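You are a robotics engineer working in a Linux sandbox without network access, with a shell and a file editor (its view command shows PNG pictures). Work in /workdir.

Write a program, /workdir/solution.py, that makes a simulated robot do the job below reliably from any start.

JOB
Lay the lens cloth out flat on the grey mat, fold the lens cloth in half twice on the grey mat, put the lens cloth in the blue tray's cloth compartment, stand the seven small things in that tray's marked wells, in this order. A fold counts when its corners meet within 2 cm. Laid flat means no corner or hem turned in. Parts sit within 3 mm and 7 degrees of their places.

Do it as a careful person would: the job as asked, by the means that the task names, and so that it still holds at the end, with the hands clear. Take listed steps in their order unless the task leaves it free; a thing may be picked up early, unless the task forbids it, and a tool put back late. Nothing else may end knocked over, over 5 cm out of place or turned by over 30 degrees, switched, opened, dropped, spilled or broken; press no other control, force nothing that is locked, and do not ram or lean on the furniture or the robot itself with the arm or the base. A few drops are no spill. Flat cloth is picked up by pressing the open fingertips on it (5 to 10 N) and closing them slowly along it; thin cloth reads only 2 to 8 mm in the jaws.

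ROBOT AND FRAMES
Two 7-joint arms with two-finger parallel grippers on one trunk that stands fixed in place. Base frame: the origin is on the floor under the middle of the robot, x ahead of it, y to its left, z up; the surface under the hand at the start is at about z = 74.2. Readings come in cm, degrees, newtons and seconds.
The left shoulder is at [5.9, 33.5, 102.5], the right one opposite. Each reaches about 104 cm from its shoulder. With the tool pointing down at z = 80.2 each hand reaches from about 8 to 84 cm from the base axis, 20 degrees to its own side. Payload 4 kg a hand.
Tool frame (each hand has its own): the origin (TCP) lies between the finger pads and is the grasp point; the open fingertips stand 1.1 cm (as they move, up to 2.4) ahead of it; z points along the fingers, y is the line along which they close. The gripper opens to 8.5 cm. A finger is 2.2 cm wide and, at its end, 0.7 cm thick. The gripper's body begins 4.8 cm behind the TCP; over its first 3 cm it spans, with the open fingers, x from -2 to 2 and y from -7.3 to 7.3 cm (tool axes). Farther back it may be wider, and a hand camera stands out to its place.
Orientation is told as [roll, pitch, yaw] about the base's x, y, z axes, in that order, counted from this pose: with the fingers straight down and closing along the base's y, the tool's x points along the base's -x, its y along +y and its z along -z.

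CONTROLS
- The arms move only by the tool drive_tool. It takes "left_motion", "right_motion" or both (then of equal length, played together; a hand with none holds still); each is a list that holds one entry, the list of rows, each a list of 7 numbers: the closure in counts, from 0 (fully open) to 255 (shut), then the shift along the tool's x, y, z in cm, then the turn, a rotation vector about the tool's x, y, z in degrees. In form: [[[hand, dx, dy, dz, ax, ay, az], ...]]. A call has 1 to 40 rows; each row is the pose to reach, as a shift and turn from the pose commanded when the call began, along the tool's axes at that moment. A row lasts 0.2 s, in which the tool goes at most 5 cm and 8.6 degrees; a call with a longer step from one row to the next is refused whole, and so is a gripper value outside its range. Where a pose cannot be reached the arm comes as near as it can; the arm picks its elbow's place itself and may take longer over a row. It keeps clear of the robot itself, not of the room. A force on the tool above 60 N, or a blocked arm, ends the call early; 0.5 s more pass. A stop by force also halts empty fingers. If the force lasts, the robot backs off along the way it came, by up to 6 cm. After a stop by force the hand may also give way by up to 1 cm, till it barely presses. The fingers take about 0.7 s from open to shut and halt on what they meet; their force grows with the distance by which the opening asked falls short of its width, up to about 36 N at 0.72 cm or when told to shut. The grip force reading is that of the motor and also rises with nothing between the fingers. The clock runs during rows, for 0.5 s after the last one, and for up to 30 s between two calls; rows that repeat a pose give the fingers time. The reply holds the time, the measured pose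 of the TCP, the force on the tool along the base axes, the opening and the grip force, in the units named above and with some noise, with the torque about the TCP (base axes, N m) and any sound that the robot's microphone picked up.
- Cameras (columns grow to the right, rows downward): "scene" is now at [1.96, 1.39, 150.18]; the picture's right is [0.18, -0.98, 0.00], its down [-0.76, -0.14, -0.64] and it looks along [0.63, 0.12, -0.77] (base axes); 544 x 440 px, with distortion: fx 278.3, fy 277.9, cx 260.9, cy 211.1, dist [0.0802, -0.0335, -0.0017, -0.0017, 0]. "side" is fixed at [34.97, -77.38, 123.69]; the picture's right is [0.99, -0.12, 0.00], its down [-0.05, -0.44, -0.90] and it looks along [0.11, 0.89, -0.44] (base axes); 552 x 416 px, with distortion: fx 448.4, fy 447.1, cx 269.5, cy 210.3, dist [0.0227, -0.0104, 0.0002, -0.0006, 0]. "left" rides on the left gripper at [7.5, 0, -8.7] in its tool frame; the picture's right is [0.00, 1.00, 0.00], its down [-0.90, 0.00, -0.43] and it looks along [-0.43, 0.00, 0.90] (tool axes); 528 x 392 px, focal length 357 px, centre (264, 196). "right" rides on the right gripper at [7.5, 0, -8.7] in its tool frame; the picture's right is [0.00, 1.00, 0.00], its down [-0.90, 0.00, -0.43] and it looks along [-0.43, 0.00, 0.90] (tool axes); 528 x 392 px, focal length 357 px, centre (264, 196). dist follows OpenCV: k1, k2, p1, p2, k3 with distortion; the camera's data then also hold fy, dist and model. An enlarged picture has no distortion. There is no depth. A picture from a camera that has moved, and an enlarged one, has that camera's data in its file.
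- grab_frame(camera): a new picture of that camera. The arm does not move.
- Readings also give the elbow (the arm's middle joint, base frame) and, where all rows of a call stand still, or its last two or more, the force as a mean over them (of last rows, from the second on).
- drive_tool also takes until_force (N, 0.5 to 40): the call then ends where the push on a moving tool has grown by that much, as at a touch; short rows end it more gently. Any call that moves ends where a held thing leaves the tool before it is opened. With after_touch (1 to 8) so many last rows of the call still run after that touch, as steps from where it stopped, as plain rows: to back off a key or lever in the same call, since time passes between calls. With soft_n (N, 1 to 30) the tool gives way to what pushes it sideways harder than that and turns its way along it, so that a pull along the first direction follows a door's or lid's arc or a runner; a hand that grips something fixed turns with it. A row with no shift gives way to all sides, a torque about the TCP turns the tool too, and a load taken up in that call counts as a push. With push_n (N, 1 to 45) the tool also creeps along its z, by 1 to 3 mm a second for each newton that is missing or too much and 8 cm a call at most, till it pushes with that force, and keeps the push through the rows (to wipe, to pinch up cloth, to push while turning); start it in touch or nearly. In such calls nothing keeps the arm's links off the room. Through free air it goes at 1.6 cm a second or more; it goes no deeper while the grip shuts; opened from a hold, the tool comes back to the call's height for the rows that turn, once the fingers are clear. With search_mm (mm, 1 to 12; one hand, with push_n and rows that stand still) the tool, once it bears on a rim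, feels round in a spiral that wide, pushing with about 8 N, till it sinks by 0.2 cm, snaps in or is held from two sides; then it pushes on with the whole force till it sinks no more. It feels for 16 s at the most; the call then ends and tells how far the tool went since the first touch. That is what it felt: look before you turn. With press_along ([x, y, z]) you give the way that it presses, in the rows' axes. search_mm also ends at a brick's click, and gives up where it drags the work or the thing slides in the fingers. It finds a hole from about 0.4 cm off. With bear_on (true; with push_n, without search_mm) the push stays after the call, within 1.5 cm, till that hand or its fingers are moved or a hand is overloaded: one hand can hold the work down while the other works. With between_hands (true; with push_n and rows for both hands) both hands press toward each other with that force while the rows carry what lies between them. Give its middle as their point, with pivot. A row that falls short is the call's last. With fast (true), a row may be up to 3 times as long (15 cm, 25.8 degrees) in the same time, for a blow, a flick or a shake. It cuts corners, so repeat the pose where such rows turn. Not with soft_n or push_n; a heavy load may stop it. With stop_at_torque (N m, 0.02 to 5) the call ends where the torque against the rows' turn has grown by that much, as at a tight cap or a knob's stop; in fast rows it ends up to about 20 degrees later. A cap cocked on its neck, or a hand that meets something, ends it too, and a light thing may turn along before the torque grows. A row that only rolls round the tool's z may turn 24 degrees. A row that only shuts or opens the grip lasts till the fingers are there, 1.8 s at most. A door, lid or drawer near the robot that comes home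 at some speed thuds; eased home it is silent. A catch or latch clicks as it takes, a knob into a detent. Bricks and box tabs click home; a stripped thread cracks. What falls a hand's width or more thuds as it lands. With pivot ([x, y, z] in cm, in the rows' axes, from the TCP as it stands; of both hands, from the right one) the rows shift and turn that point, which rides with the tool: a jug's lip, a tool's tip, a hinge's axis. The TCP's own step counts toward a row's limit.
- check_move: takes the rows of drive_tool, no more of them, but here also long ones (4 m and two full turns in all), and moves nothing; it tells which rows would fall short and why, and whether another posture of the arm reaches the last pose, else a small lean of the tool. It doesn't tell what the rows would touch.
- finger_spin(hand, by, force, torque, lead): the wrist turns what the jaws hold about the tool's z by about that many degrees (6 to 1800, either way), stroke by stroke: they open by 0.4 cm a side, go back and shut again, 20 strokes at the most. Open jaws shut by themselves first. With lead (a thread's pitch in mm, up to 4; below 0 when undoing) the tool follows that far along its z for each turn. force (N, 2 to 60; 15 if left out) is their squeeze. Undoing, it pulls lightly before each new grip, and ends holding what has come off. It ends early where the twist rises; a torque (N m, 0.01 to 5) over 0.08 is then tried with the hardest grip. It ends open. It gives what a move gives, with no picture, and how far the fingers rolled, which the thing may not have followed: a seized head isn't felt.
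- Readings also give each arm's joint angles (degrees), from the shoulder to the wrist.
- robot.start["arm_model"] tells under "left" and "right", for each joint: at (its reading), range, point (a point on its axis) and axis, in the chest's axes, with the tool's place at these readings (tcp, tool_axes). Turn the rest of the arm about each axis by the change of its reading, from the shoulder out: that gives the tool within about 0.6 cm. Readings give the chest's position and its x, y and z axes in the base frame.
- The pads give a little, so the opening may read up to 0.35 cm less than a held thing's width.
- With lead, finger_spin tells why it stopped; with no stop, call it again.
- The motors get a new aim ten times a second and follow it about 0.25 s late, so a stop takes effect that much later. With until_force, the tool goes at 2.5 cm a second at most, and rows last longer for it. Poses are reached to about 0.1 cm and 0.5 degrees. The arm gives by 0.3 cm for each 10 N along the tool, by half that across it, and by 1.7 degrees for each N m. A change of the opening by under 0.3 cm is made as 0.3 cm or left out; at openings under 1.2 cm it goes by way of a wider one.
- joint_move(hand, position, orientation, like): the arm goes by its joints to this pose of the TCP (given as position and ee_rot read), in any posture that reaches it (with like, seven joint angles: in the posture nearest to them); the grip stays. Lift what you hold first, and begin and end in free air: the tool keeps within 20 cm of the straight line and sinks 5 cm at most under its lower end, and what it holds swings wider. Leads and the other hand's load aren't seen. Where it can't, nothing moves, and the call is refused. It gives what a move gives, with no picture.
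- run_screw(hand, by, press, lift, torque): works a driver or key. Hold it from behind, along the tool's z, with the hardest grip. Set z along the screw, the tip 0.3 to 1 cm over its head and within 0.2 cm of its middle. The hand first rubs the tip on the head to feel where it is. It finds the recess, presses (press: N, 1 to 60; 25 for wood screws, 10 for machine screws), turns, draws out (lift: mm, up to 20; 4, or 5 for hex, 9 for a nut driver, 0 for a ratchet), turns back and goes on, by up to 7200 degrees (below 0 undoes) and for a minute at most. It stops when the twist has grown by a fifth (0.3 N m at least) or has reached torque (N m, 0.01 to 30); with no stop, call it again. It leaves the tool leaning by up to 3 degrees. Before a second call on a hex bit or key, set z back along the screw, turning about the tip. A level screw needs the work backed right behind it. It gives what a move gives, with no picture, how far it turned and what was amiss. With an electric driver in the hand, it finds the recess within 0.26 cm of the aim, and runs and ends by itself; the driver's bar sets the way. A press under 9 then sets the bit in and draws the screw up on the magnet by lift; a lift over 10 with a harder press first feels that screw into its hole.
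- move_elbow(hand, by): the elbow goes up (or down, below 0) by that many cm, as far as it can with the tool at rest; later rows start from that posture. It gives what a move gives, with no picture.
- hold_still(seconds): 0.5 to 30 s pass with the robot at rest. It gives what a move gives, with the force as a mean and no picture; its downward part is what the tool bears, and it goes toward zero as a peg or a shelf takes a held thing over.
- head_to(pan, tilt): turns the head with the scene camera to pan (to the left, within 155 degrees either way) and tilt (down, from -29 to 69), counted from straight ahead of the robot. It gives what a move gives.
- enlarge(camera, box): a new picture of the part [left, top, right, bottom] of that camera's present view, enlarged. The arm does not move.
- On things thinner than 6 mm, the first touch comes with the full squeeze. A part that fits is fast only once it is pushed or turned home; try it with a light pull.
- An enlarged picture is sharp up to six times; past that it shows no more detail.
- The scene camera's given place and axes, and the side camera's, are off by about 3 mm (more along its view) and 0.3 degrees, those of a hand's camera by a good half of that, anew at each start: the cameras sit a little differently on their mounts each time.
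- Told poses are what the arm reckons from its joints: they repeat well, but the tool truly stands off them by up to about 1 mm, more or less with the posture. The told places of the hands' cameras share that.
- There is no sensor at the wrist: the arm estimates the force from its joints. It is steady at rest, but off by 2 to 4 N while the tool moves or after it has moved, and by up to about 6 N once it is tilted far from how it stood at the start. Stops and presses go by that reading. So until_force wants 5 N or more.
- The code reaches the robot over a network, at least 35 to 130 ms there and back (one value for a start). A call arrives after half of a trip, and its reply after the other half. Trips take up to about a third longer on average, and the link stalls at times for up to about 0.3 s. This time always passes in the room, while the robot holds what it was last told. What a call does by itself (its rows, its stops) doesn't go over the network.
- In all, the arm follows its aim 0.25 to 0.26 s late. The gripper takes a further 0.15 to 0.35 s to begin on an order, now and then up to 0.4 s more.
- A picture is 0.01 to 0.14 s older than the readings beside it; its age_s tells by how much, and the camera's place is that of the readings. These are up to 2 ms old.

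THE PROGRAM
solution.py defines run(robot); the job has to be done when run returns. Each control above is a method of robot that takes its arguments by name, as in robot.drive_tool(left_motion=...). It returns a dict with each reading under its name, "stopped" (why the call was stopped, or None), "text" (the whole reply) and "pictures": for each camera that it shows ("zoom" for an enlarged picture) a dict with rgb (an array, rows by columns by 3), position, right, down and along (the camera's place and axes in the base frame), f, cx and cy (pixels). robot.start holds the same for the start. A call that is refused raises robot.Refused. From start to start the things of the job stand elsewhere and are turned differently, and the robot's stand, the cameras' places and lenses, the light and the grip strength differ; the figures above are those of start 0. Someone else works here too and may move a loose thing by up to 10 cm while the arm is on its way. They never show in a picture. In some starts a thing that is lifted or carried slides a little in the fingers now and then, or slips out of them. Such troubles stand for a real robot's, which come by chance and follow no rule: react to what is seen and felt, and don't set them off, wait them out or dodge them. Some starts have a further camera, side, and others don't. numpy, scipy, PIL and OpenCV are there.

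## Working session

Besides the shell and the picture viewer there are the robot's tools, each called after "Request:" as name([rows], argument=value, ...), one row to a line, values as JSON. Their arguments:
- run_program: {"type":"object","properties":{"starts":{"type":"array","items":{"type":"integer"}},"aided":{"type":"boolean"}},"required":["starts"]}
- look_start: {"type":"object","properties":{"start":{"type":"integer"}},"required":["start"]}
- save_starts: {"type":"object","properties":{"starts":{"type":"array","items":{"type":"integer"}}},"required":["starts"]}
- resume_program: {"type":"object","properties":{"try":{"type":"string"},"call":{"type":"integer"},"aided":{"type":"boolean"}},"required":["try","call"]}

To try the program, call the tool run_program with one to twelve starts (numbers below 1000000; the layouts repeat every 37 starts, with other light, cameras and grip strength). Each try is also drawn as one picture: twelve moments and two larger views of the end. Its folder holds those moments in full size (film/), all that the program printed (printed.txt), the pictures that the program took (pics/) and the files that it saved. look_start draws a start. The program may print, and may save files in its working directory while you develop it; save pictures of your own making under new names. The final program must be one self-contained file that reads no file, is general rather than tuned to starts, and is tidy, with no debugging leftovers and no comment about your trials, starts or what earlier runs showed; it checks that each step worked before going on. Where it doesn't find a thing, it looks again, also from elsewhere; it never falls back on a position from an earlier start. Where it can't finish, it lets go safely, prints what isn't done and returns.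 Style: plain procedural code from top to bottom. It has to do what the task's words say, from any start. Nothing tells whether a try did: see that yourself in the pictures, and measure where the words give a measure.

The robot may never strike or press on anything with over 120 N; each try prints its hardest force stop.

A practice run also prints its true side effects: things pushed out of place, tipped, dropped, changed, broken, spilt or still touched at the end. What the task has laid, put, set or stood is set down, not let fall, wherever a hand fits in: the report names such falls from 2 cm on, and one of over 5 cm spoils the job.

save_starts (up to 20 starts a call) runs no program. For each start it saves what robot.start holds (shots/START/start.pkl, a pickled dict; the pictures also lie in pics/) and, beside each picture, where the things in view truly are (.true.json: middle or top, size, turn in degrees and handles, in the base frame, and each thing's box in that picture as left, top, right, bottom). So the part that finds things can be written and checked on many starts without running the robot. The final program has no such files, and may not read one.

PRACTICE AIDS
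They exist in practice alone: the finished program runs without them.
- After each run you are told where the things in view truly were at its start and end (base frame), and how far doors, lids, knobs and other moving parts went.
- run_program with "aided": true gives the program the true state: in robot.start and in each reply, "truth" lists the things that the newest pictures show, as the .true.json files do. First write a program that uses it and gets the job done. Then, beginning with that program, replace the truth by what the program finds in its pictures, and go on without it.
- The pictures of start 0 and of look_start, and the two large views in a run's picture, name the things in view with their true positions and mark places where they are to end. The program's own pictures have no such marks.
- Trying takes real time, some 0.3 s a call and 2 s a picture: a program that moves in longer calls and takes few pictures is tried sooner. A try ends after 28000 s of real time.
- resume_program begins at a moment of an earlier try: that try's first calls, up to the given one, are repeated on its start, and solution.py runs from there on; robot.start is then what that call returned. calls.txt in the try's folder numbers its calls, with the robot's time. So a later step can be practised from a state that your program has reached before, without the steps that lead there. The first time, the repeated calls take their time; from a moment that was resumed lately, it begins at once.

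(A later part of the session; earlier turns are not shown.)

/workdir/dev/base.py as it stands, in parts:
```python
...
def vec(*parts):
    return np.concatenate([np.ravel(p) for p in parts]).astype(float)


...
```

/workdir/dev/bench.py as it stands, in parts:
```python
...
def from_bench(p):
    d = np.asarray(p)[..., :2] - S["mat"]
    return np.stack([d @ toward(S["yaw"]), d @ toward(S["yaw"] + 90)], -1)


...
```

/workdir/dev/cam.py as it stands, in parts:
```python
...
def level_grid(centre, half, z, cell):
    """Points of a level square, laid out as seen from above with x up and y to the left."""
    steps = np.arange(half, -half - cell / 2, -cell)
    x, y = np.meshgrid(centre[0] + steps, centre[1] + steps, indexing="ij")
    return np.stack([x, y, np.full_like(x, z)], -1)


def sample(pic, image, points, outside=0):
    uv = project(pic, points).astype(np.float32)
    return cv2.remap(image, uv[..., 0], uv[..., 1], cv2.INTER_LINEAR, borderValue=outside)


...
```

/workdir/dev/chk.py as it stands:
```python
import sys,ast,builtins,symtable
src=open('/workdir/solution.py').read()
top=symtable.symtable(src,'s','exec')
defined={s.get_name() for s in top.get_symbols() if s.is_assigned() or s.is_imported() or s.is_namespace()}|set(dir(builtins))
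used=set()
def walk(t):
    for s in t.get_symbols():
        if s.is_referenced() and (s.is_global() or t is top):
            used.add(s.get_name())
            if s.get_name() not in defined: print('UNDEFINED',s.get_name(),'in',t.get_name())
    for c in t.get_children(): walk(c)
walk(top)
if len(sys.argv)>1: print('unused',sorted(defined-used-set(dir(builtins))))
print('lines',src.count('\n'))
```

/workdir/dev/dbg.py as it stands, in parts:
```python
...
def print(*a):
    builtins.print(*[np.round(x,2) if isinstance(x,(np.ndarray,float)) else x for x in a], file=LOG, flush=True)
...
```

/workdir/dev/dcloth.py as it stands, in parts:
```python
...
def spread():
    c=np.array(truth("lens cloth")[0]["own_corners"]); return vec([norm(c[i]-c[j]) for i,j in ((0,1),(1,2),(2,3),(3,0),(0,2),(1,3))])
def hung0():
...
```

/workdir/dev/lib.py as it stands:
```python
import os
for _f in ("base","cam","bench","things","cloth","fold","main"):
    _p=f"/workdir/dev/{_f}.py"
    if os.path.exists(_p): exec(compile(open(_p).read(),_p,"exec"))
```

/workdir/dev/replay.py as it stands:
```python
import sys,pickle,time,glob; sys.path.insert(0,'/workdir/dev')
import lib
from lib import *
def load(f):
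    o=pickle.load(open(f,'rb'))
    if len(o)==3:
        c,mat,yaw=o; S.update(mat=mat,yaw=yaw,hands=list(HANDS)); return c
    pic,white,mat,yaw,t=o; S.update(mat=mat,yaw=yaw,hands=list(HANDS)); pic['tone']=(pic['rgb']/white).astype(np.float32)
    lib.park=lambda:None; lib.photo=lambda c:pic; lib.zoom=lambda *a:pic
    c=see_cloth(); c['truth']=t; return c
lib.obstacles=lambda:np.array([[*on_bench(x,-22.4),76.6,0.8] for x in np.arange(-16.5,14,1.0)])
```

View /tmp/a.png

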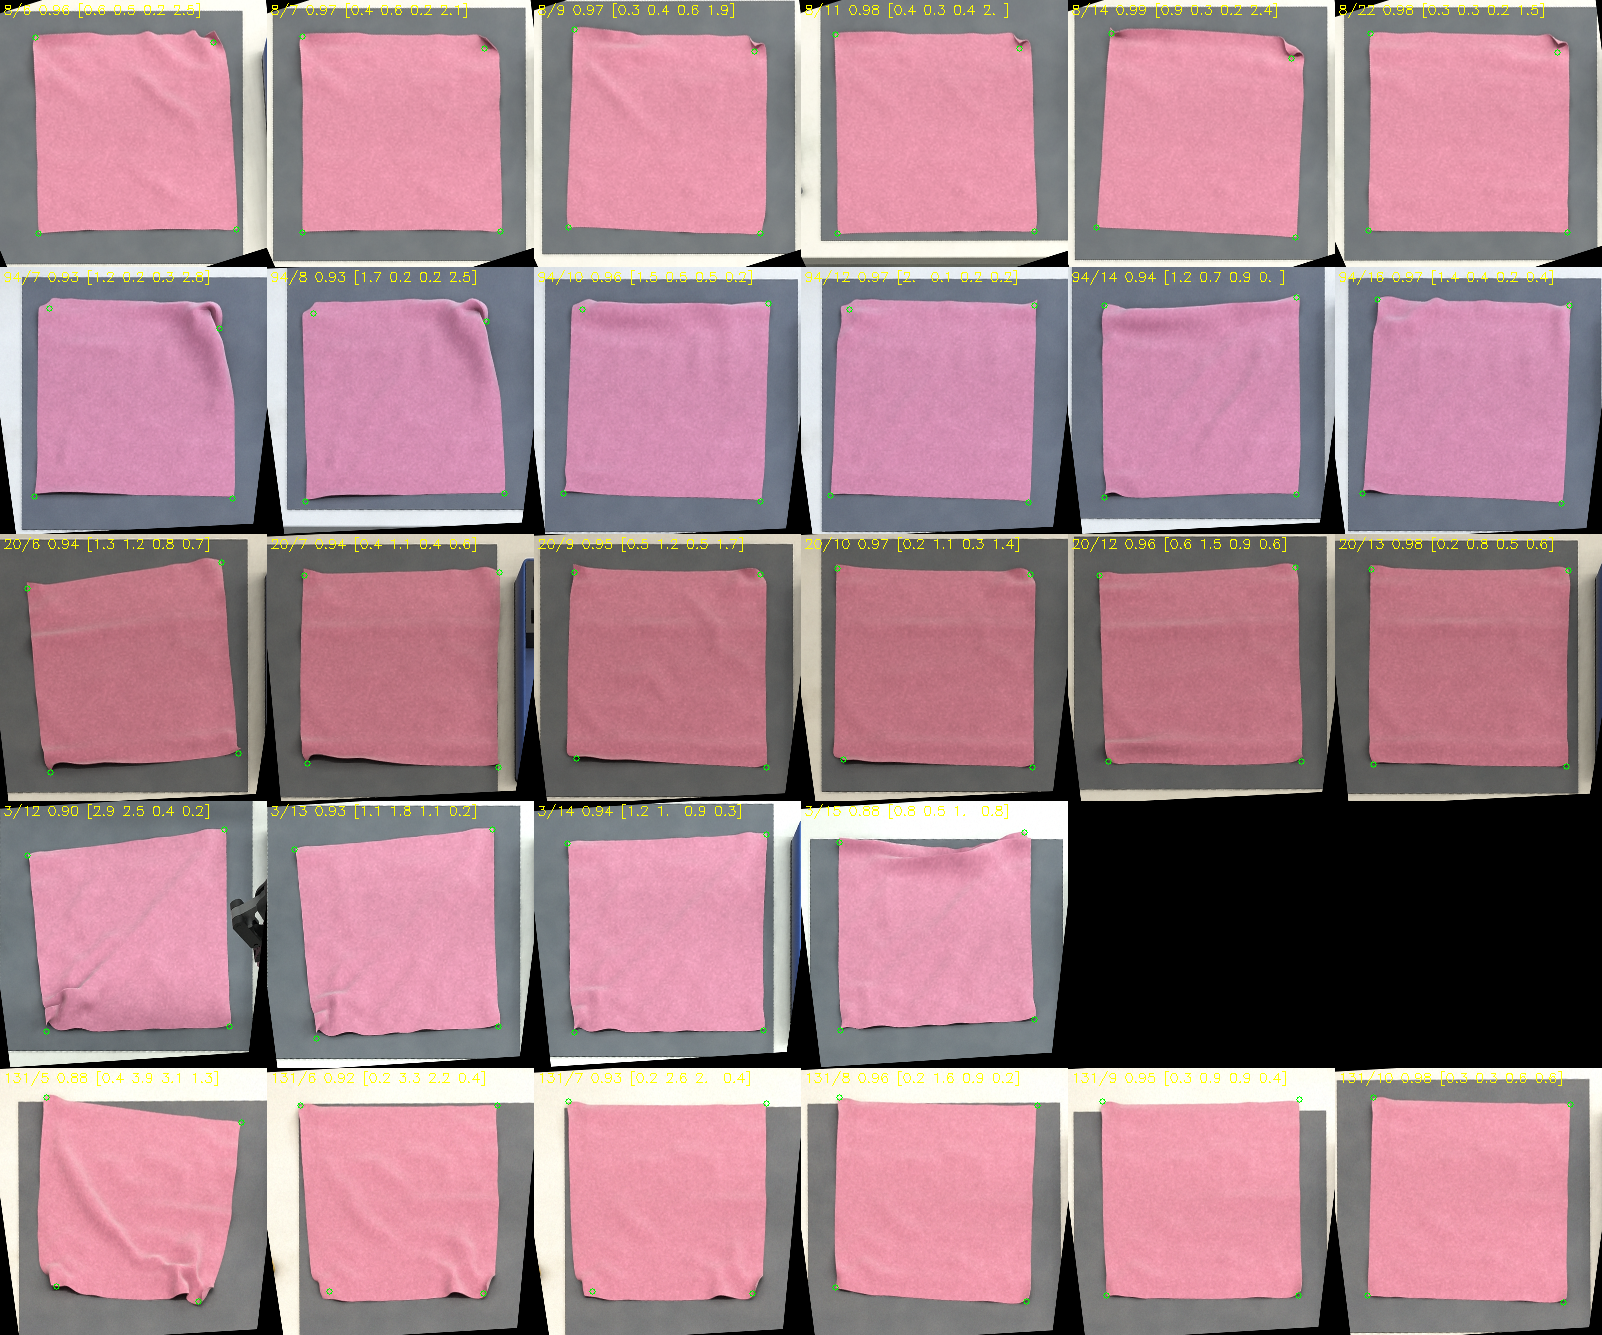

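```bash
cd /workdir; cat > /tmp/f.py <<'E'
import sys; sys.path.insert(0,'/workdir/dev')
from replay import *
ims=[]
for s,ks,i in ((8,(3,4,5,6,7,8,9,10,11,12,13,14,15,22),1),(94,(5,6,7,8,9,10,11,12,13,14,15,16),None)):
    for k in ks:
        c=load('/workdir/runs/041_start%d/c%02d.pkl'%(s,k)); C=np.array(c['truth'][0]['own_corners']); l=from_bench(C)
        j=np.argmax(l@(vec(1,-1) if s==8 else vec(1,1))); print(s,k,j,C[j,2],end='; ')
        g=level_grid(C[j],6,74.6,0.055); im=np.ascontiguousarray(sample(c['pic'],c['pic']['rgb'],g)[...,::-1])[:218,:218].copy()
        cv2.putText(im,'%d/%d z%.1f'%(s,k,C[j,2]),(3,14),0,0.5,(0,0,0),1); ims.append(im)
while len(ims)%7: ims.append(ims[0]*0)
cv2.imwrite('/tmp/a.png',np.vstack([np.hstack(ims[i:i+7]) for i in range(0,len(ims),7)]))
E
python3 /tmp/f.py; echo; sed -n 1,42p dev/e8.py | cut -c1-200; grep -E "pinch" runs/041_start8/log.txt | cut -c1-100
```

```text
8 3 1 74.3; 8 4 1 74.3; 8 5 1 76.0; 8 6 1 76.1; 8 7 1 76.1; 8 8 1 76.1; 8 9 1 75.2; 8 10 1 75.2; 8 11 1 75.2; 8 12 1 75.5; 8 13 1 74.5; 8 14 1 74.5; 8 15 1 74.6; 8 22 1 75.6; 94 5 1 74.6; 94 6 1 74.3; 94 7 1 74.3; 94 8 1 74.3; 94 9 1 74.3; 94 10 1 74.3; 94 11 1 75.0; 94 12 1 74.3; 94 13 1 74.3; 94 14 1 74.3; 94 15 1 74.1; 94 16 1 74.3; 
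def pinch1(h, xy, yaw, opening):
    go(h, dict(p=vec(xy,75)), step=0.5, until_force=6); st("touch",h)
    P,R=pos(h),axes(h)
    play({h:[(P,R,0)]}, push_n=8); st("pinch",h)

def spread(h, shift, upto, press):
    go(h, dict(p=vec(pos(h)[:2],75)), step=0.5, until_force=5); st("touch",h)
    P,R=pos(h),axes(h)
    gs=np.linspace(0,upto,7)[1:]
    play({h:[(P+vec(shift*g/2,-press+tip_ahead(g)-2.4),R,g) for g in list(gs)+[upto]*2]}); st("spread",h)

def look(c):
    move({"left":[dict(p=pos("left")+8*UP),dict(p=vec(40,35,100),lean=(0,0))],"right":[dict(p=pos("right")+8*UP),dict(p=vec(40,-42,100),lean=(0,0))]})
    pic=photo("scene")
    u,v=project(pic,vec(c,74))
    snap("scene",[u-75,v-60,u+75,v+60])

def run(robot):
    begin(robot)
    S["opening"]={h:width(h) for h in HANDS}
    snap("scene"); m=vec(51.5,-5.5)
    for way,kind,ops in ((-1,"a",(4.0,3.0)),(1,"b",(3.5,2.5)),(-1,"c",(3.5,2.5)),(1,"a",(3.0,2.2)),(-1,"b",(3.0,2.0))):
        print("=====",way,kind,ops)
        cs=corners(); o=np.argsort(-way*cs[:,0]); pair=sorted(o[:2],key=lambda k:-cs[k][1])
        spots={}; shift={}
        for h,k,op in zip(HANDS,pair,ops):
            others=[cs[(k+1)%4]-cs[k],cs[(k-1)%4]-cs[k]]
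            d=unit(unit(others[0])+unit(others[1]))
            if kind=="a": xy,cl=cs[k]+(op/2+0.3)*d,left_of(d); shift[h]=vec(0,0)
            if kind=="b": xy,cl=cs[k]+(op/2+0.9)*d,d; shift[h]=-d
            if kind=="c": xy,cl=cs[k]+vec(-way*1.0,-SD[h]*(op/2+0.5)),vec(0,1); shift[h]=vec(0,SD[h])
            spots[h]=(xy,grip_yaw(h,xy,cl),op)
        move({h:[dict(p=vec(xy,86), yaw=yaw, lean=(0,0), opening=op), dict(p=vec(xy,77.3))] for h,(xy,yaw,op) in spots.items()})
        for h in HANDS: pinch1(h,*spots[h])
        move({h:[dict(p=pos(h)+2*UP,step=1.5), dict(p=vec(m+vec(-way*14,SD[h]*11.5),108),step=3)] for h in HANDS}); st("hang"); st("hang","right")
        move({h:[dict(p=pos(h)+vec(0,SD[h]*3,0),step=0.4)] for h in HANDS},until_force=5); st("stretch");st("stretch","right")
        half=(pos("left")[1]-pos("right")[1])/2-0.3; print("half",half)
        P=lambda h,x,z: vec(m+vec(way*x,SD[h]*half),z)
        move({h:[dict(p=P(h,-19,106),step=2)] for h in HANDS},rest=3); snap("side",[130,20,460,268])
        move({h:[dict(p=P(h,x,z),step=2) for x,z in ((-11,101),(-2,94),(7,85),(11,78.5),(13.2,77.4))] for h in HANDS}); snap("side",[130,20,460,268])
        for h,op in zip(HANDS,ops): spread(h,shift[h],op+1.5,0.12)
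        look(m)
   pinch left [17.48 17.96] -156 [-0. -0.] cost 0 w 0.33 err 0.06
   pinch left [13.51 13.42] -121 [-0. -0.] cost 0 w 0.24 err 0.02
   pinch right [ 1.14 -6.36] -301 [0. 0.] cost 0 w 0.2 err 0.11
   pinch left [-12.32  12.17] -90 [ 0. -0.] cost 0 w 1.17 err 0.03
   pinch right [-12.29 -12.99] -270 [-0.  0.] cost 0 w 0.2 err 0.04
   pinch left [ 9.35 13.95] -92 [-0. -0.] cost 0 w 0.24 err 0.02
   pinch right [ 8.28 -9.43] -272 [0. 0.] cost 0 w 0.2 err 0.11
   pinch left [-12.15  13.46] -183 [-0.  0.] cost 23 w 0.2 err 0.42
   pinch right [-13.53 -12.44] -183 [-0.  0.] cost 0 w 0.0 err 0.42
   pinch left [-9.56 12.32] -95 [-0. -0.] cost 0 w 0.2 err 0.06
   pinch right [-11.56 -10.25] -275 [0. 0.] cost 0 w 0.24 err 0.04
   pinch left [-0.8  13.41] -89 [ 0. -0.] cost 0 w 0.2 err 0.12
   pinch right [-1.26 -9.03] -269 [-0.  0.] cost 0 w 0.2 err 0.06
   pinch left [-14.78  13.02] -182 [-0.  0.] cost 0 w 0.2 err 0.89
   pinch right [-15.53 -12.84] -182 [-0.  0.] cost 0 w 0.24 err 1.53
```

View /tmp/a.png

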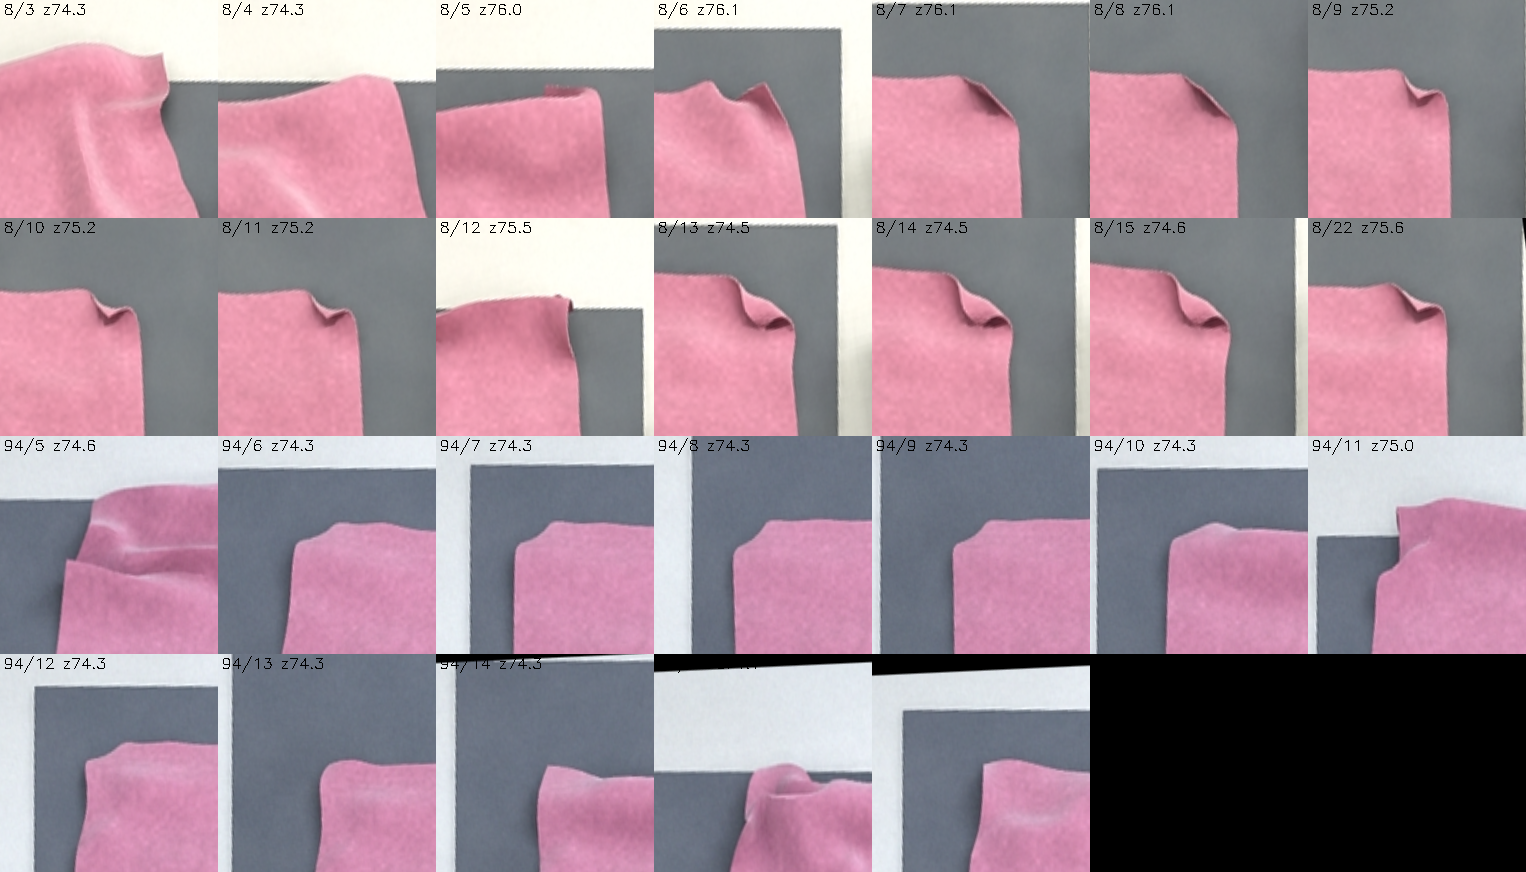

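```bash
cd /workdir; ls; ls dev; wc -l dev/*.py; cat dev/mk.sh; cat dev/base.py
```

```text
dev
pics
runs
shots
solution.py
start0
summ.py
base.py
bench.py
cam.py
chk.py
cloth.py
dbg.py
dcloth.py
e1.py
e10.py
e11.py
e12.py
e13.py
e14.py
e15.py
e16.py
e17.py
e18.py
e19.py
e2.py
e20.py
e21.py
e22.py
e23.py
e24.py
e25.py
e26.py
e27.py
e28.py
e29.py
e3.py
e30.py
e4.py
e5.py
e6.py
e7.py
e8.py
e9.py
ecommon.py
fold.py
fold_old.py
lib.py
log.sh
mk.sh
replay.py
rs.py
s1.py
s2.py
s3.py
s4.py
s5.py
sheet.py
ss.py
tobs.py
truths.py
vs.py
   239 dev/base.py
   156 dev/bench.py
    85 dev/cam.py
    14 dev/chk.py
   332 dev/cloth.py
    39 dev/dbg.py
    34 dev/dcloth.py
    21 dev/e1.py
    19 dev/e10.py
    27 dev/e11.py
    27 dev/e12.py
    21 dev/e13.py
    23 dev/e14.py
    15 dev/e15.py
    27 dev/e16.py
    20 dev/e17.py
    19 dev/e18.py
    17 dev/e19.py
    28 dev/e2.py
    13 dev/e20.py
    24 dev/e21.py
    26 dev/e22.py
    39 dev/e23.py
    21 dev/e24.py
    20 dev/e25.py
    22 dev/e26.py
    16 dev/e27.py
    22 dev/e28.py
    26 dev/e29.py
    49 dev/e3.py
    12 dev/e30.py
    84 dev/e4.py
    25 dev/e5.py
    41 dev/e6.py
    39 dev/e7.py
    42 dev/e8.py
    32 dev/e9.py
    24 dev/ecommon.py
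   128 dev/fold.py
   137 dev/fold_old.py
     4 dev/lib.py
    11 dev/replay.py
    17 dev/rs.py
    21 dev/s1.py
    11 dev/s2.py
     9 dev/s3.py
    40 dev/s4.py
    64 dev/s5.py
    20 dev/sheet.py
     6 dev/ss.py
     8 dev/tobs.py
     9 dev/truths.py
    11 dev/vs.py
  2236 total
cd /workdir; F=""; for f in "$@"; do F="$F dev/$f.py"; done; cat dev/base.py dev/cam.py dev/bench.py $F > solution.py; python3 dev/chk.py
import itertools
import math
import re

import cv2
import numpy as np
from scipy import ndimage, optimize
from scipy.spatial.transform import Rotation as Rot

HANDS = ("left", "right")
CAMERAS = ("left", "right", "scene")
OTHER = {"left": "right", "right": "left"}
SIDE = {"left": 1, "right": -1}
SHOULDER = {"left": np.array([6.0, 33.0, 102.5]), "right": np.array([6.0, -33.0, 102.5])}
UPPER_ARM, FOREARM, WRIST_TO_TCP = 42.08, 31.43, 30.95
ARM_SPAN = (25.0, 71.0)
WRIST_SWING = 160.0
FULL_OPENING = 8.53
TABLE_TOP = 74.0
MAT_TOP = 74.2
MAT_HALF = 19.0
WHITE_OVER_MAT = np.array([2.22, 2.14, 1.99])
CLOTH_SIDE = 30.0
CELL = 0.2
PINCH_OPENING = 5.5
UP = np.array([0.0, 0.0, 1.0])
S = {}


# ---------------------------------------------------------------- geometry

def vec(*parts):
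    return np.concatenate([np.ravel(p) for p in parts]).astype(float)


def norm(v):
    return float(np.linalg.norm(v))


def unit(v):
    return np.asarray(v, float) / (norm(v) + 1e-12)


def heading(v):
    return math.degrees(math.atan2(v[1], v[0]))


def toward(degrees):
    return vec(math.cos(math.radians(degrees)), math.sin(math.radians(degrees)))


def left_of(v):
    return vec(-v[1], v[0])


def wrap(degrees, period=360.0):
    return (degrees + period / 2) % period - period / 2


def tool_axes(yaw, lean=(0.0, 0.0)):
    """Tool axes for a yaw and a lean (a level vector in degrees: where the fingers point)."""
    tilt = Rot.from_rotvec([lean[1], -lean[0], 0.0], degrees=True)
    return (tilt * Rot.from_euler("z", yaw, degrees=True)).as_matrix() @ np.diag([-1.0, 1.0, -1.0])


def angle_between(a, b):
    return math.degrees(math.acos(np.clip((np.trace(a.T @ b) - 1) / 2, -1, 1)))


# ---------------------------------------------------------------- arms

def note(reply):
    S["now"] = reply
    return reply


def pos(hand):
    return vec(S["now"][hand + "_position"])


def axes(hand):
    return Rot.from_euler("xyz", S["now"][hand + "_ee_rot"], degrees=True).as_matrix() @ tool_axes(0)


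def width(hand):
    return S["now"][hand + "_grip_width"]


def bearing(hand, p):
    return heading(p[:2] - SHOULDER[hand][:2])


def attitude(hand):
    """Present yaw (unwound as the wrist joint stands) and lean."""
    R = axes(hand)
    lean = unit(R[:2, 2]) * math.degrees(math.acos(np.clip(-R[2, 2], -1, 1)))
    yaw = heading(-(tool_axes(0) @ tool_axes(0, lean).T @ R)[:, 0])
    wrist = S["now"][hand + "_joint angles"][6]
    expected = bearing(hand, pos(hand)) - 180 + (wrist if hand == "right" else -wrist)
    return expected + wrap(yaw - expected), lean


def wrist_yaw(hand, p, yaw):
    """The same yaw, unwound into the wrist's range at p."""
    middle = bearing(hand, p) - 180
    return middle + wrap(yaw - middle)


def swing(hand, p, yaw):
    """How far the wrist is turned from the middle of its range."""
    return yaw - bearing(hand, p) + 180


def wrist_place(p, lean):
    a = math.radians(norm(lean))
    return p - WRIST_TO_TCP * vec(math.sin(a) * unit(lean), -math.cos(a))


def arm_points(hand, p, lean):
    """Points along the forearm and the hand, with the elbow up."""
    wrist = wrist_place(p, lean_to_reach(hand, p, lean))
    out, span = unit(wrist - SHOULDER[hand]), norm(wrist - SHOULDER[hand])
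    along = (UPPER_ARM ** 2 - FOREARM ** 2 + span ** 2) / (2 * span)
    elbow = SHOULDER[hand] + along * out + math.sqrt(max(UPPER_ARM ** 2 - along ** 2, 0)) * unit(UP - out[2] * out)
    return np.r_[np.linspace(elbow, wrist, 8), np.linspace(wrist, 0.75 * p + 0.25 * wrist, 8)]


def arms_apart(plans):
    """The least distance between the two arms' middle lines at their planned places on the bench."""
    a, b = (arm_points(h, vec(plans[h]["xy"], 76.5), plans[h]["lean"]) for h in HANDS)
    return np.linalg.norm(a[:, None] - b, axis=-1).min()


def overreach(hand, p, lean):
    """By how much the wrist would be too far from the shoulder (above 0) or too near it (below 0)."""
    span = norm(wrist_place(p, lean) - SHOULDER[hand])
    return span - np.clip(span, *ARM_SPAN)


def lean_to_reach(hand, p, lean=(0.0, 0.0)):
    """The lean, with as much more of it to or from the shoulder as the arm needs to get to p."""
    lean = vec(lean)
    sign = np.sign(overreach(hand, p, lean))
    if not sign:
        return lean
    out, least, most = sign * toward(bearing(hand, p)), 0.0, max(80 - norm(lean), 1.0)
    for _ in range(11):
        more = (least + most) / 2
        least, most = (more, most) if sign * overreach(hand, p, lean + more * out) > 0 else (least, more)
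    return lean + most * out


def counts(opening):
    return float(np.clip(255 * (1 - opening / FULL_OPENING), 0, 255))


def play(paths, **options):
    """Plays rows given per hand as (position, axes, opening) in the base frame."""
    first, total = 0, len(next(iter(paths.values())))
    while first < total:
        gap = max(max(norm(path[first][0] - pos(h)) / 4.7, angle_between(path[first][1], axes(h)) / 8.2)
                  for h, path in paths.items())
        lead = min(int(gap), 20)
        motions = {}
        for hand, path in paths.items():
            p0, R0 = pos(hand), axes(hand)
            rows = [vec(counts(g), R0.T @ (p - p0), Rot.from_matrix(R0.T @ R).as_rotvec(degrees=True))
                    for p, R, g in path[first:first + 40 - lead]]
            rows = [vec(rows[0][0], rows[0][1:] * (k + 1) / (lead + 1)) for k in range(lead)] + rows
            motions[hand + "_motion"] = [[row.tolist() for row in rows]]
            S["opening"][hand] = FULL_OPENING * (1 - rows[-1][0] / 255)
        stopped = note(S["robot"].drive_tool(**motions, **options))["stopped"] or ""
        if stopped and "left the tool" not in stopped:
            return stopped
        row = re.search(r"row (\d+)", stopped)
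        first += max(int(row.group(1)) - lead, 1) if row else 40 - lead
    return None


def move(routes, step=4.5, turn=7.8, rest=0, **options):
    """Moves hands together through waypoints: dicts with any of p, yaw, lean, opening, step."""
    at = {h: dict(zip(("yaw", "lean"), attitude(h)), p=pos(h), opening=S["opening"][h]) for h in routes}
    paths = {h: [] for h in routes}

    def between(h, a, b, t):
        p = a["p"] + t * (b["p"] - a["p"])
        lean = lean_to_reach(h, p, a["lean"] + t * (b["lean"] - a["lean"]))
        return p, tool_axes(a["yaw"] + t * (b["yaw"] - a["yaw"]), lean), b["opening"]

    for ways in zip(*routes.values()):
        to = {h: {**at[h], "step": step, **way} for h, way in zip(routes, ways)}
        ts = np.linspace(0, 1, 41)
        effort = np.zeros(40)
        for h in routes:
            to[h]["p"], to[h]["lean"] = vec(to[h]["p"]), vec(to[h]["lean"])
            poses = [between(h, at[h], to[h], t) for t in ts]
            effort = np.maximum(effort, [max(norm(b[0] - a[0]) / to[h]["step"], angle_between(a[1], b[1]) / turn, 1e-6)
                                         for a, b in zip(poses, poses[1:])])
        done = vec(0, np.cumsum(effort))
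        for t in np.interp(np.linspace(0, done[-1], math.ceil(done[-1]) + 1)[1:], done, ts):
            for h in routes:
                paths[h].append(between(h, at[h], to[h], t))
        at = to
    return play({h: path + [path[-1]] * rest for h, path in paths.items()}, **options)


def go(hand, *ways, **options):
    return move({hand: ways}, **options)


def begin(robot):
    S.update(robot=robot, now=robot.start, opening={h: FULL_OPENING for h in HANDS},
             mount={camera: np.zeros(6) for camera in CAMERAS}, white={camera: 200.0 for camera in CAMERAS})


def settle_posture(hand, p, yaw):
    """Goes by the joints to an upright, elbow-up posture."""
    side = 1 if hand == "right" else -1
    b = bearing(hand, p)
    like = [side * b, 20, 0, 85, 0, 75, side * wrap(yaw - b + 180)]
    note(S["robot"].joint_move(hand=hand, position=p.tolist(), orientation=[0, 0, wrap(yaw)], like=like))


def tip_ahead(opening):
    """How far the fingertips stand ahead of the TCP."""
    return 2.4 - 5.7 * (0.9945 - math.sqrt(1 - (opening / 11.4 - 0.1045) ** 2))


def gripper_gap(p, R, opening, balls):
    """The least gap between the gripper at a pose and balls given as rows of x, y, z, radius."""
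    if not len(balls):
        return 99.0
    half = opening / 2
    boxes = np.array([[-1.1, 1.1, half + 0.8, -2.0, 2.4], [-1.9, 1.9, min(half + 3.2, 7.3), -4.8, -1.5],
                      [-2.0, 2.0, 7.3, -7.8, -4.8], [-4.5, 4.5, 4.5, -35.0, -7.8], [0.0, 9.2, 2.5, -11.0, -7.0]])
    x, y, z = ((balls[:, :3] - p) @ R).T[:, :, None]
    outside = np.maximum([np.maximum(boxes[:, 0] - x, x - boxes[:, 1]), abs(y) - boxes[:, 2],
                          np.maximum(boxes[:, 3] - z, z - boxes[:, 4])], 0)
    return float((np.linalg.norm(outside, axis=0) - balls[:, 3:]).min())
```

```bash
cd /workdir; cat dev/cam.py dev/bench.py
```

```text
# ---------------------------------------------------------------- cameras

def lens(pic):
    K = np.array([[pic["f"], 0, pic["cx"]], [0, pic.get("fy", pic["f"]), pic["cy"]], [0, 0, 1.0]])
    return K, np.asarray(pic.get("dist", np.zeros(5)), float)


def frame_of(pic):
    return np.array([pic["right"], pic["down"], pic["along"]], float)


def project(pic, points):
    """Pixel places (column, row) of points in the base frame."""
    q = (np.asarray(points, float) - pic["position"]) @ frame_of(pic).T
    depth = np.maximum(q[..., 2], 1e-3)
    x, y = q[..., 0] / depth, q[..., 1] / depth
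    K, (k1, k2, p1, p2, k3) = lens(pic)
    r2 = np.minimum(x * x + y * y, 2.0)
    radial = 1 + r2 * (k1 + r2 * (k2 + r2 * k3))
    x, y = x * radial + 2 * p1 * x * y + p2 * (r2 + 2 * x * x), y * radial + p1 * (r2 + 2 * y * y) + 2 * p2 * x * y
    return np.stack([K[0, 0] * x + K[0, 2] - 0.5, K[1, 1] * y + K[1, 2] - 0.5], -1)


def rays(pic, pixels):
    pixels = np.asarray(pixels, float)
    flat = cv2.undistortPoints(pixels.reshape(-1, 1, 2) + 0.5, *lens(pic)).reshape(-1, 2)
    d = np.c_[flat, np.ones(len(flat))] @ frame_of(pic)
    return (d / np.linalg.norm(d, axis=1, keepdims=True)).reshape(pixels.shape[:-1] + (3,))


def on_level(pic, pixels, z):
    """Where the pixels' rays meet the height z."""
    d = rays(pic, pixels)
    return (pic["position"] + d * (z - pic["position"][2]) / np.minimum(d[..., 2:], -1e-3))[..., :2]


def level_grid(centre, half, z, cell):
    """Points of a level square, laid out as seen from above with x up and y to the left."""
    steps = np.arange(half, -half - cell / 2, -cell)
    x, y = np.meshgrid(centre[0] + steps, centre[1] + steps, indexing="ij")
    return np.stack([x, y, np.full_like(x, z)], -1)


def sample(pic, image, points, outside=0):
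    uv = project(pic, points).astype(np.float32)
    return cv2.remap(image, uv[..., 0], uv[..., 1], cv2.INTER_LINEAR, borderValue=outside)


def remounted(pic, mount):
    """The picture with its camera shifted (cm) and turned (degrees) along the camera's own axes."""
    frame = frame_of(pic)
    right, down, along = Rot.from_rotvec(mount[3:], degrees=True).as_matrix().T @ frame
    return {**pic, "position": pic["position"] + mount[:3] @ frame, "right": right, "down": down, "along": along}


def corrected(pic, camera):
    """The picture with its camera's true place and with "tone": its colours as shares of the table's white."""
    return {**remounted(pic, S["mount"][camera]), "tone": (pic["rgb"] / S["white"][camera]).astype(np.float32)}


def photo(camera):
    return corrected(S["robot"].grab_frame(camera=camera)["pictures"][camera], camera)


def zoom(camera, pic, points):
    """An enlarged picture that holds the given points; pic is the camera's present whole view."""
    size = vec(pic["rgb"].shape[1::-1])
    uv = project(pic, np.reshape(points, (-1, 3)))
    half = min(max(np.ptp(uv, axis=0) / size), 1.0) * size / 2
    middle = np.clip((uv.min(0) + uv.max(0)) / 2, half, size - half)
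    reply = S["robot"].enlarge(camera=camera, box=vec(middle - half, middle + half).tolist())
    return corrected(reply["pictures"]["zoom"], camera)


def pinkness(pic):
    r, g, b = np.moveaxis(cv2.GaussianBlur(pic["tone"], (0, 0), 0.8), -1, 0)
    return np.minimum((r - g) / 0.34, (b - g) / 0.11) / (r + 0.05)


def largest(mask):
    """The largest connected part of a mask, without its specks."""
    labels, count = ndimage.label(ndimage.binary_opening(mask, np.ones((2, 2))))
    return labels == 1 + np.argmax(np.bincount(labels.ravel(), minlength=2)[1:])


# ---------------------------------------------------------------- the bench

def on_bench(x, y):
    """Base place of a point given from the mat's middle: x away from the robot, y to its left."""
    return S["mat"] + x * toward(S["yaw"]) + y * toward(S["yaw"] + 90)


def from_bench(p):
    d = np.asarray(p)[..., :2] - S["mat"]
    return np.stack([d @ toward(S["yaw"]), d @ toward(S["yaw"] + 90)], -1)


def rough_mat(pic):
    """Middle and turn of the dark square within a light border, or None."""
    grid = level_grid((50, -15), 80, MAT_TOP, 0.5)
    rgb = sample(pic, pic["rgb"], grid).astype(np.float32)
    white = np.percentile(rgb.min(-1), 95)
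    light = (rgb.min(-1) > 0.65 * white).astype(np.float32)
    grey = ((rgb.max(-1) < 0.6 * white) & (rgb.min(-1) > 0.6 * rgb.max(-1))).astype(np.float32)
    offsets = level_grid((0, 0), 31, 0, 0.5)[..., :2]
    best = (0.0, None, None)
    for yaw in range(-45, 45, 3):
        out = np.maximum(abs(offsets @ toward(yaw)), abs(offsets @ toward(yaw + 90))) - MAT_HALF
        inside, border = (out < -0.5).astype(np.float32), ((out > 0.5) & (out < 2.5)).astype(np.float32)
        score = cv2.filter2D(grey, -1, inside / inside.sum()) * cv2.filter2D(light, -1, border / border.sum())
        if score.max() > best[0]:
            best = (score.max(), grid[np.unravel_index(score.argmax(), score.shape)][:2], yaw)
    return best[1:] if best[0] > 0.4 else None


def mat_edges(pic, middle, yaw, span):
    """Points on the mat's edges in a picture, with each one's side (0 to 3)."""
    light = pic["rgb"].astype(np.float32).min(-1)
    across = np.linspace(-span, span, 61)
    points, sides = [], []
    for side in range(4):
        out = toward(yaw + 90 * side)
        for along in np.arange(-18, 18.1, 0.5):
            line = middle + along * left_of(out) + (MAT_HALF + across[:, None]) * out
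            profile = sample(pic, light, np.c_[line, np.full(61, MAT_TOP)][None], np.nan)[0]
            dark, bright = profile[:6].mean(), profile[-6:].mean()
            if bright > 1.8 * dark and np.ptp(profile) < 1.25 * (bright - dark):
                share = np.clip((profile - dark) / (bright - dark), 0, 1).mean()
                points.append(middle + along * left_of(out) + (MAT_HALF + span * (1 - 2 * share)) * out)
                sides.append(side)
    return np.reshape(points, (-1, 2)), np.array(sides)


def edge_misses(points, sides, middle, yaw):
    turn = np.radians(yaw + 90 * sides)
    return ((points - middle) * np.c_[np.cos(turn), np.sin(turn)]).sum(1) - MAT_HALF


def fit_mat(pic, middle, yaw):
    for span in (2.0, 1.0):
        points, sides = mat_edges(pic, middle, yaw, span)
        if len(points) < 80:
            return None
        fit = optimize.least_squares(lambda v: edge_misses(points, sides, v[:2], v[2]), vec(middle, yaw),
                                     loss="soft_l1", f_scale=0.1).x
        middle, yaw = fit[:2], fit[2]
    return middle, yaw


def within_reach(hand, xy, nearest, farthest):
    d = xy - SHOULDER[hand][:2]
    return SHOULDER[hand][:2] + unit(d) * np.clip(norm(d), nearest, farthest)


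def parking(hand):
    return vec(within_reach(hand, on_bench(0, 48 * SIDE[hand]), 36, 56), 108)


def park(*hands):
    """Takes hands up and out of the scene camera's view of the work."""
    routes = {}
    for h in hands or S["hands"]:
        p = parking(h)
        routes[h] = [dict(p=vec(pos(h)[:2], max(pos(h)[2], 96))),
                     dict(p=p, yaw=bearing(h, p) - 180 + 60 * SIDE[h], lean=(0, 0))]
    if move(routes):
        for h in 2 * list(routes):
            go(h, dict(p=vec(within_reach(h, pos(h)[:2], 30, norm(pos(h) - SHOULDER[h]) - 12), pos(h)[2] + 4)))
            go(h, routes[h][1])


def turn_head(xy):
    d = vec(xy) - photo("scene")["position"][:2]
    note(S["robot"].head_to(pan=heading(d), tilt=min(math.degrees(math.atan2(76, norm(d))), 68)))
    S["scene"] = photo("scene")


def hand_view(hand, target, height, yaw):
    """A picture of the target from the hand's camera, that high above it."""
    p = vec(target[:2] + (7.5 - 0.27 * height) * toward(yaw), target[2] + height - 8.7)
    go(hand, dict(p=p, yaw=wrist_yaw(hand, p, yaw), lean=(0, 0), opening=FULL_OPENING), rest=2)
    return photo(hand)


def find_bench():
    """Finds the mat, clears the view and corrects all cameras on the mat's edges."""
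    for aim in (None, (50, 0), (40, -40), (40, 40)):
        if aim:
            turn_head(aim)
        found = rough_mat(photo("scene"))
        if found:
            break
    else:
        return False
    S["mat"], turn = found
    S["yaw"] = heading(S["mat"]) + wrap(turn - heading(S["mat"]), 90)
    S["hands"] = [h for h in HANDS if norm(S["mat"] - SHOULDER[h][:2]) < 88]
    for h in S["hands"]:
        settle_posture(h, parking(h), bearing(h, parking(h)) - 180 + 60 * SIDE[h])
    turn_head(on_bench(0, 8))
    found = rough_mat(S["scene"])
    found = found and fit_mat(S["scene"], *found)
    if not found:
        return False
    S["mat"], S["yaw"] = found[0], S["yaw"] + wrap(found[1] - S["yaw"], 90)
    views = [("scene", zoom("scene", S["scene"], level_grid(S["mat"], 23, MAT_TOP, 23)))]
    for h in S["hands"]:
        corner = min((on_bench(x, 15 * SIDE[h]) for x in (-15, 15)),
                     key=lambda c: abs(norm(c - SHOULDER[h][:2]) - 46))
        go(h, dict(p=vec(corner, 102)))
        for height, turn in zip((36, 30, 36, 30) if h == "left" else (36, 20, 20, 20, 20), (-90, 0, 90, 130, -130)):
            views.append((h, hand_view(h, vec(corner, MAT_TOP), height, bearing(h, corner) - 180 + turn)))
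        park(h)
    calibrate(views)
    S["scene"] = photo("scene")
    return True


def calibrate(views):
    for camera, pic in views[::-1]:
        tones = sample(pic, pic["rgb"].astype(np.float32), level_grid(S["mat"], 17, MAT_TOP, 0.5), (np.nan,) * 3)
        S["white"][camera] = np.nanmedian(tones, axis=(0, 1)) * WHITE_OVER_MAT
    spread = np.tile([0.2, 0.2, 0.3, 0.2, 0.2, 0.2], 3)
    for span in (2.0, 0.8):
        seen = []
        for camera, pic in views:
            fixed = remounted(pic, S["mount"][camera])
            points, sides = mat_edges(fixed, S["mat"], S["yaw"], span)
            if len(points):
                seen.append((CAMERAS.index(camera), pic, project(fixed, np.c_[points, [MAT_TOP] * len(points)]), sides))

        def misses(v):
            mounts = v[3:].reshape(3, 6)
            return vec(*[edge_misses(on_level(remounted(pic, mounts[k]), uv, MAT_TOP), sides, v[:2], v[2])
                         for k, pic, uv, sides in seen], 0.08 * v[3:] / spread)

        fit = optimize.least_squares(misses, vec(S["mat"], S["yaw"], *S["mount"].values()), loss="cauchy",
                                     f_scale=0.08 * span).x
        S.update(mat=fit[:2], yaw=fit[2], mount=dict(zip(CAMERAS, fit[3:].reshape(3, 6))))
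```

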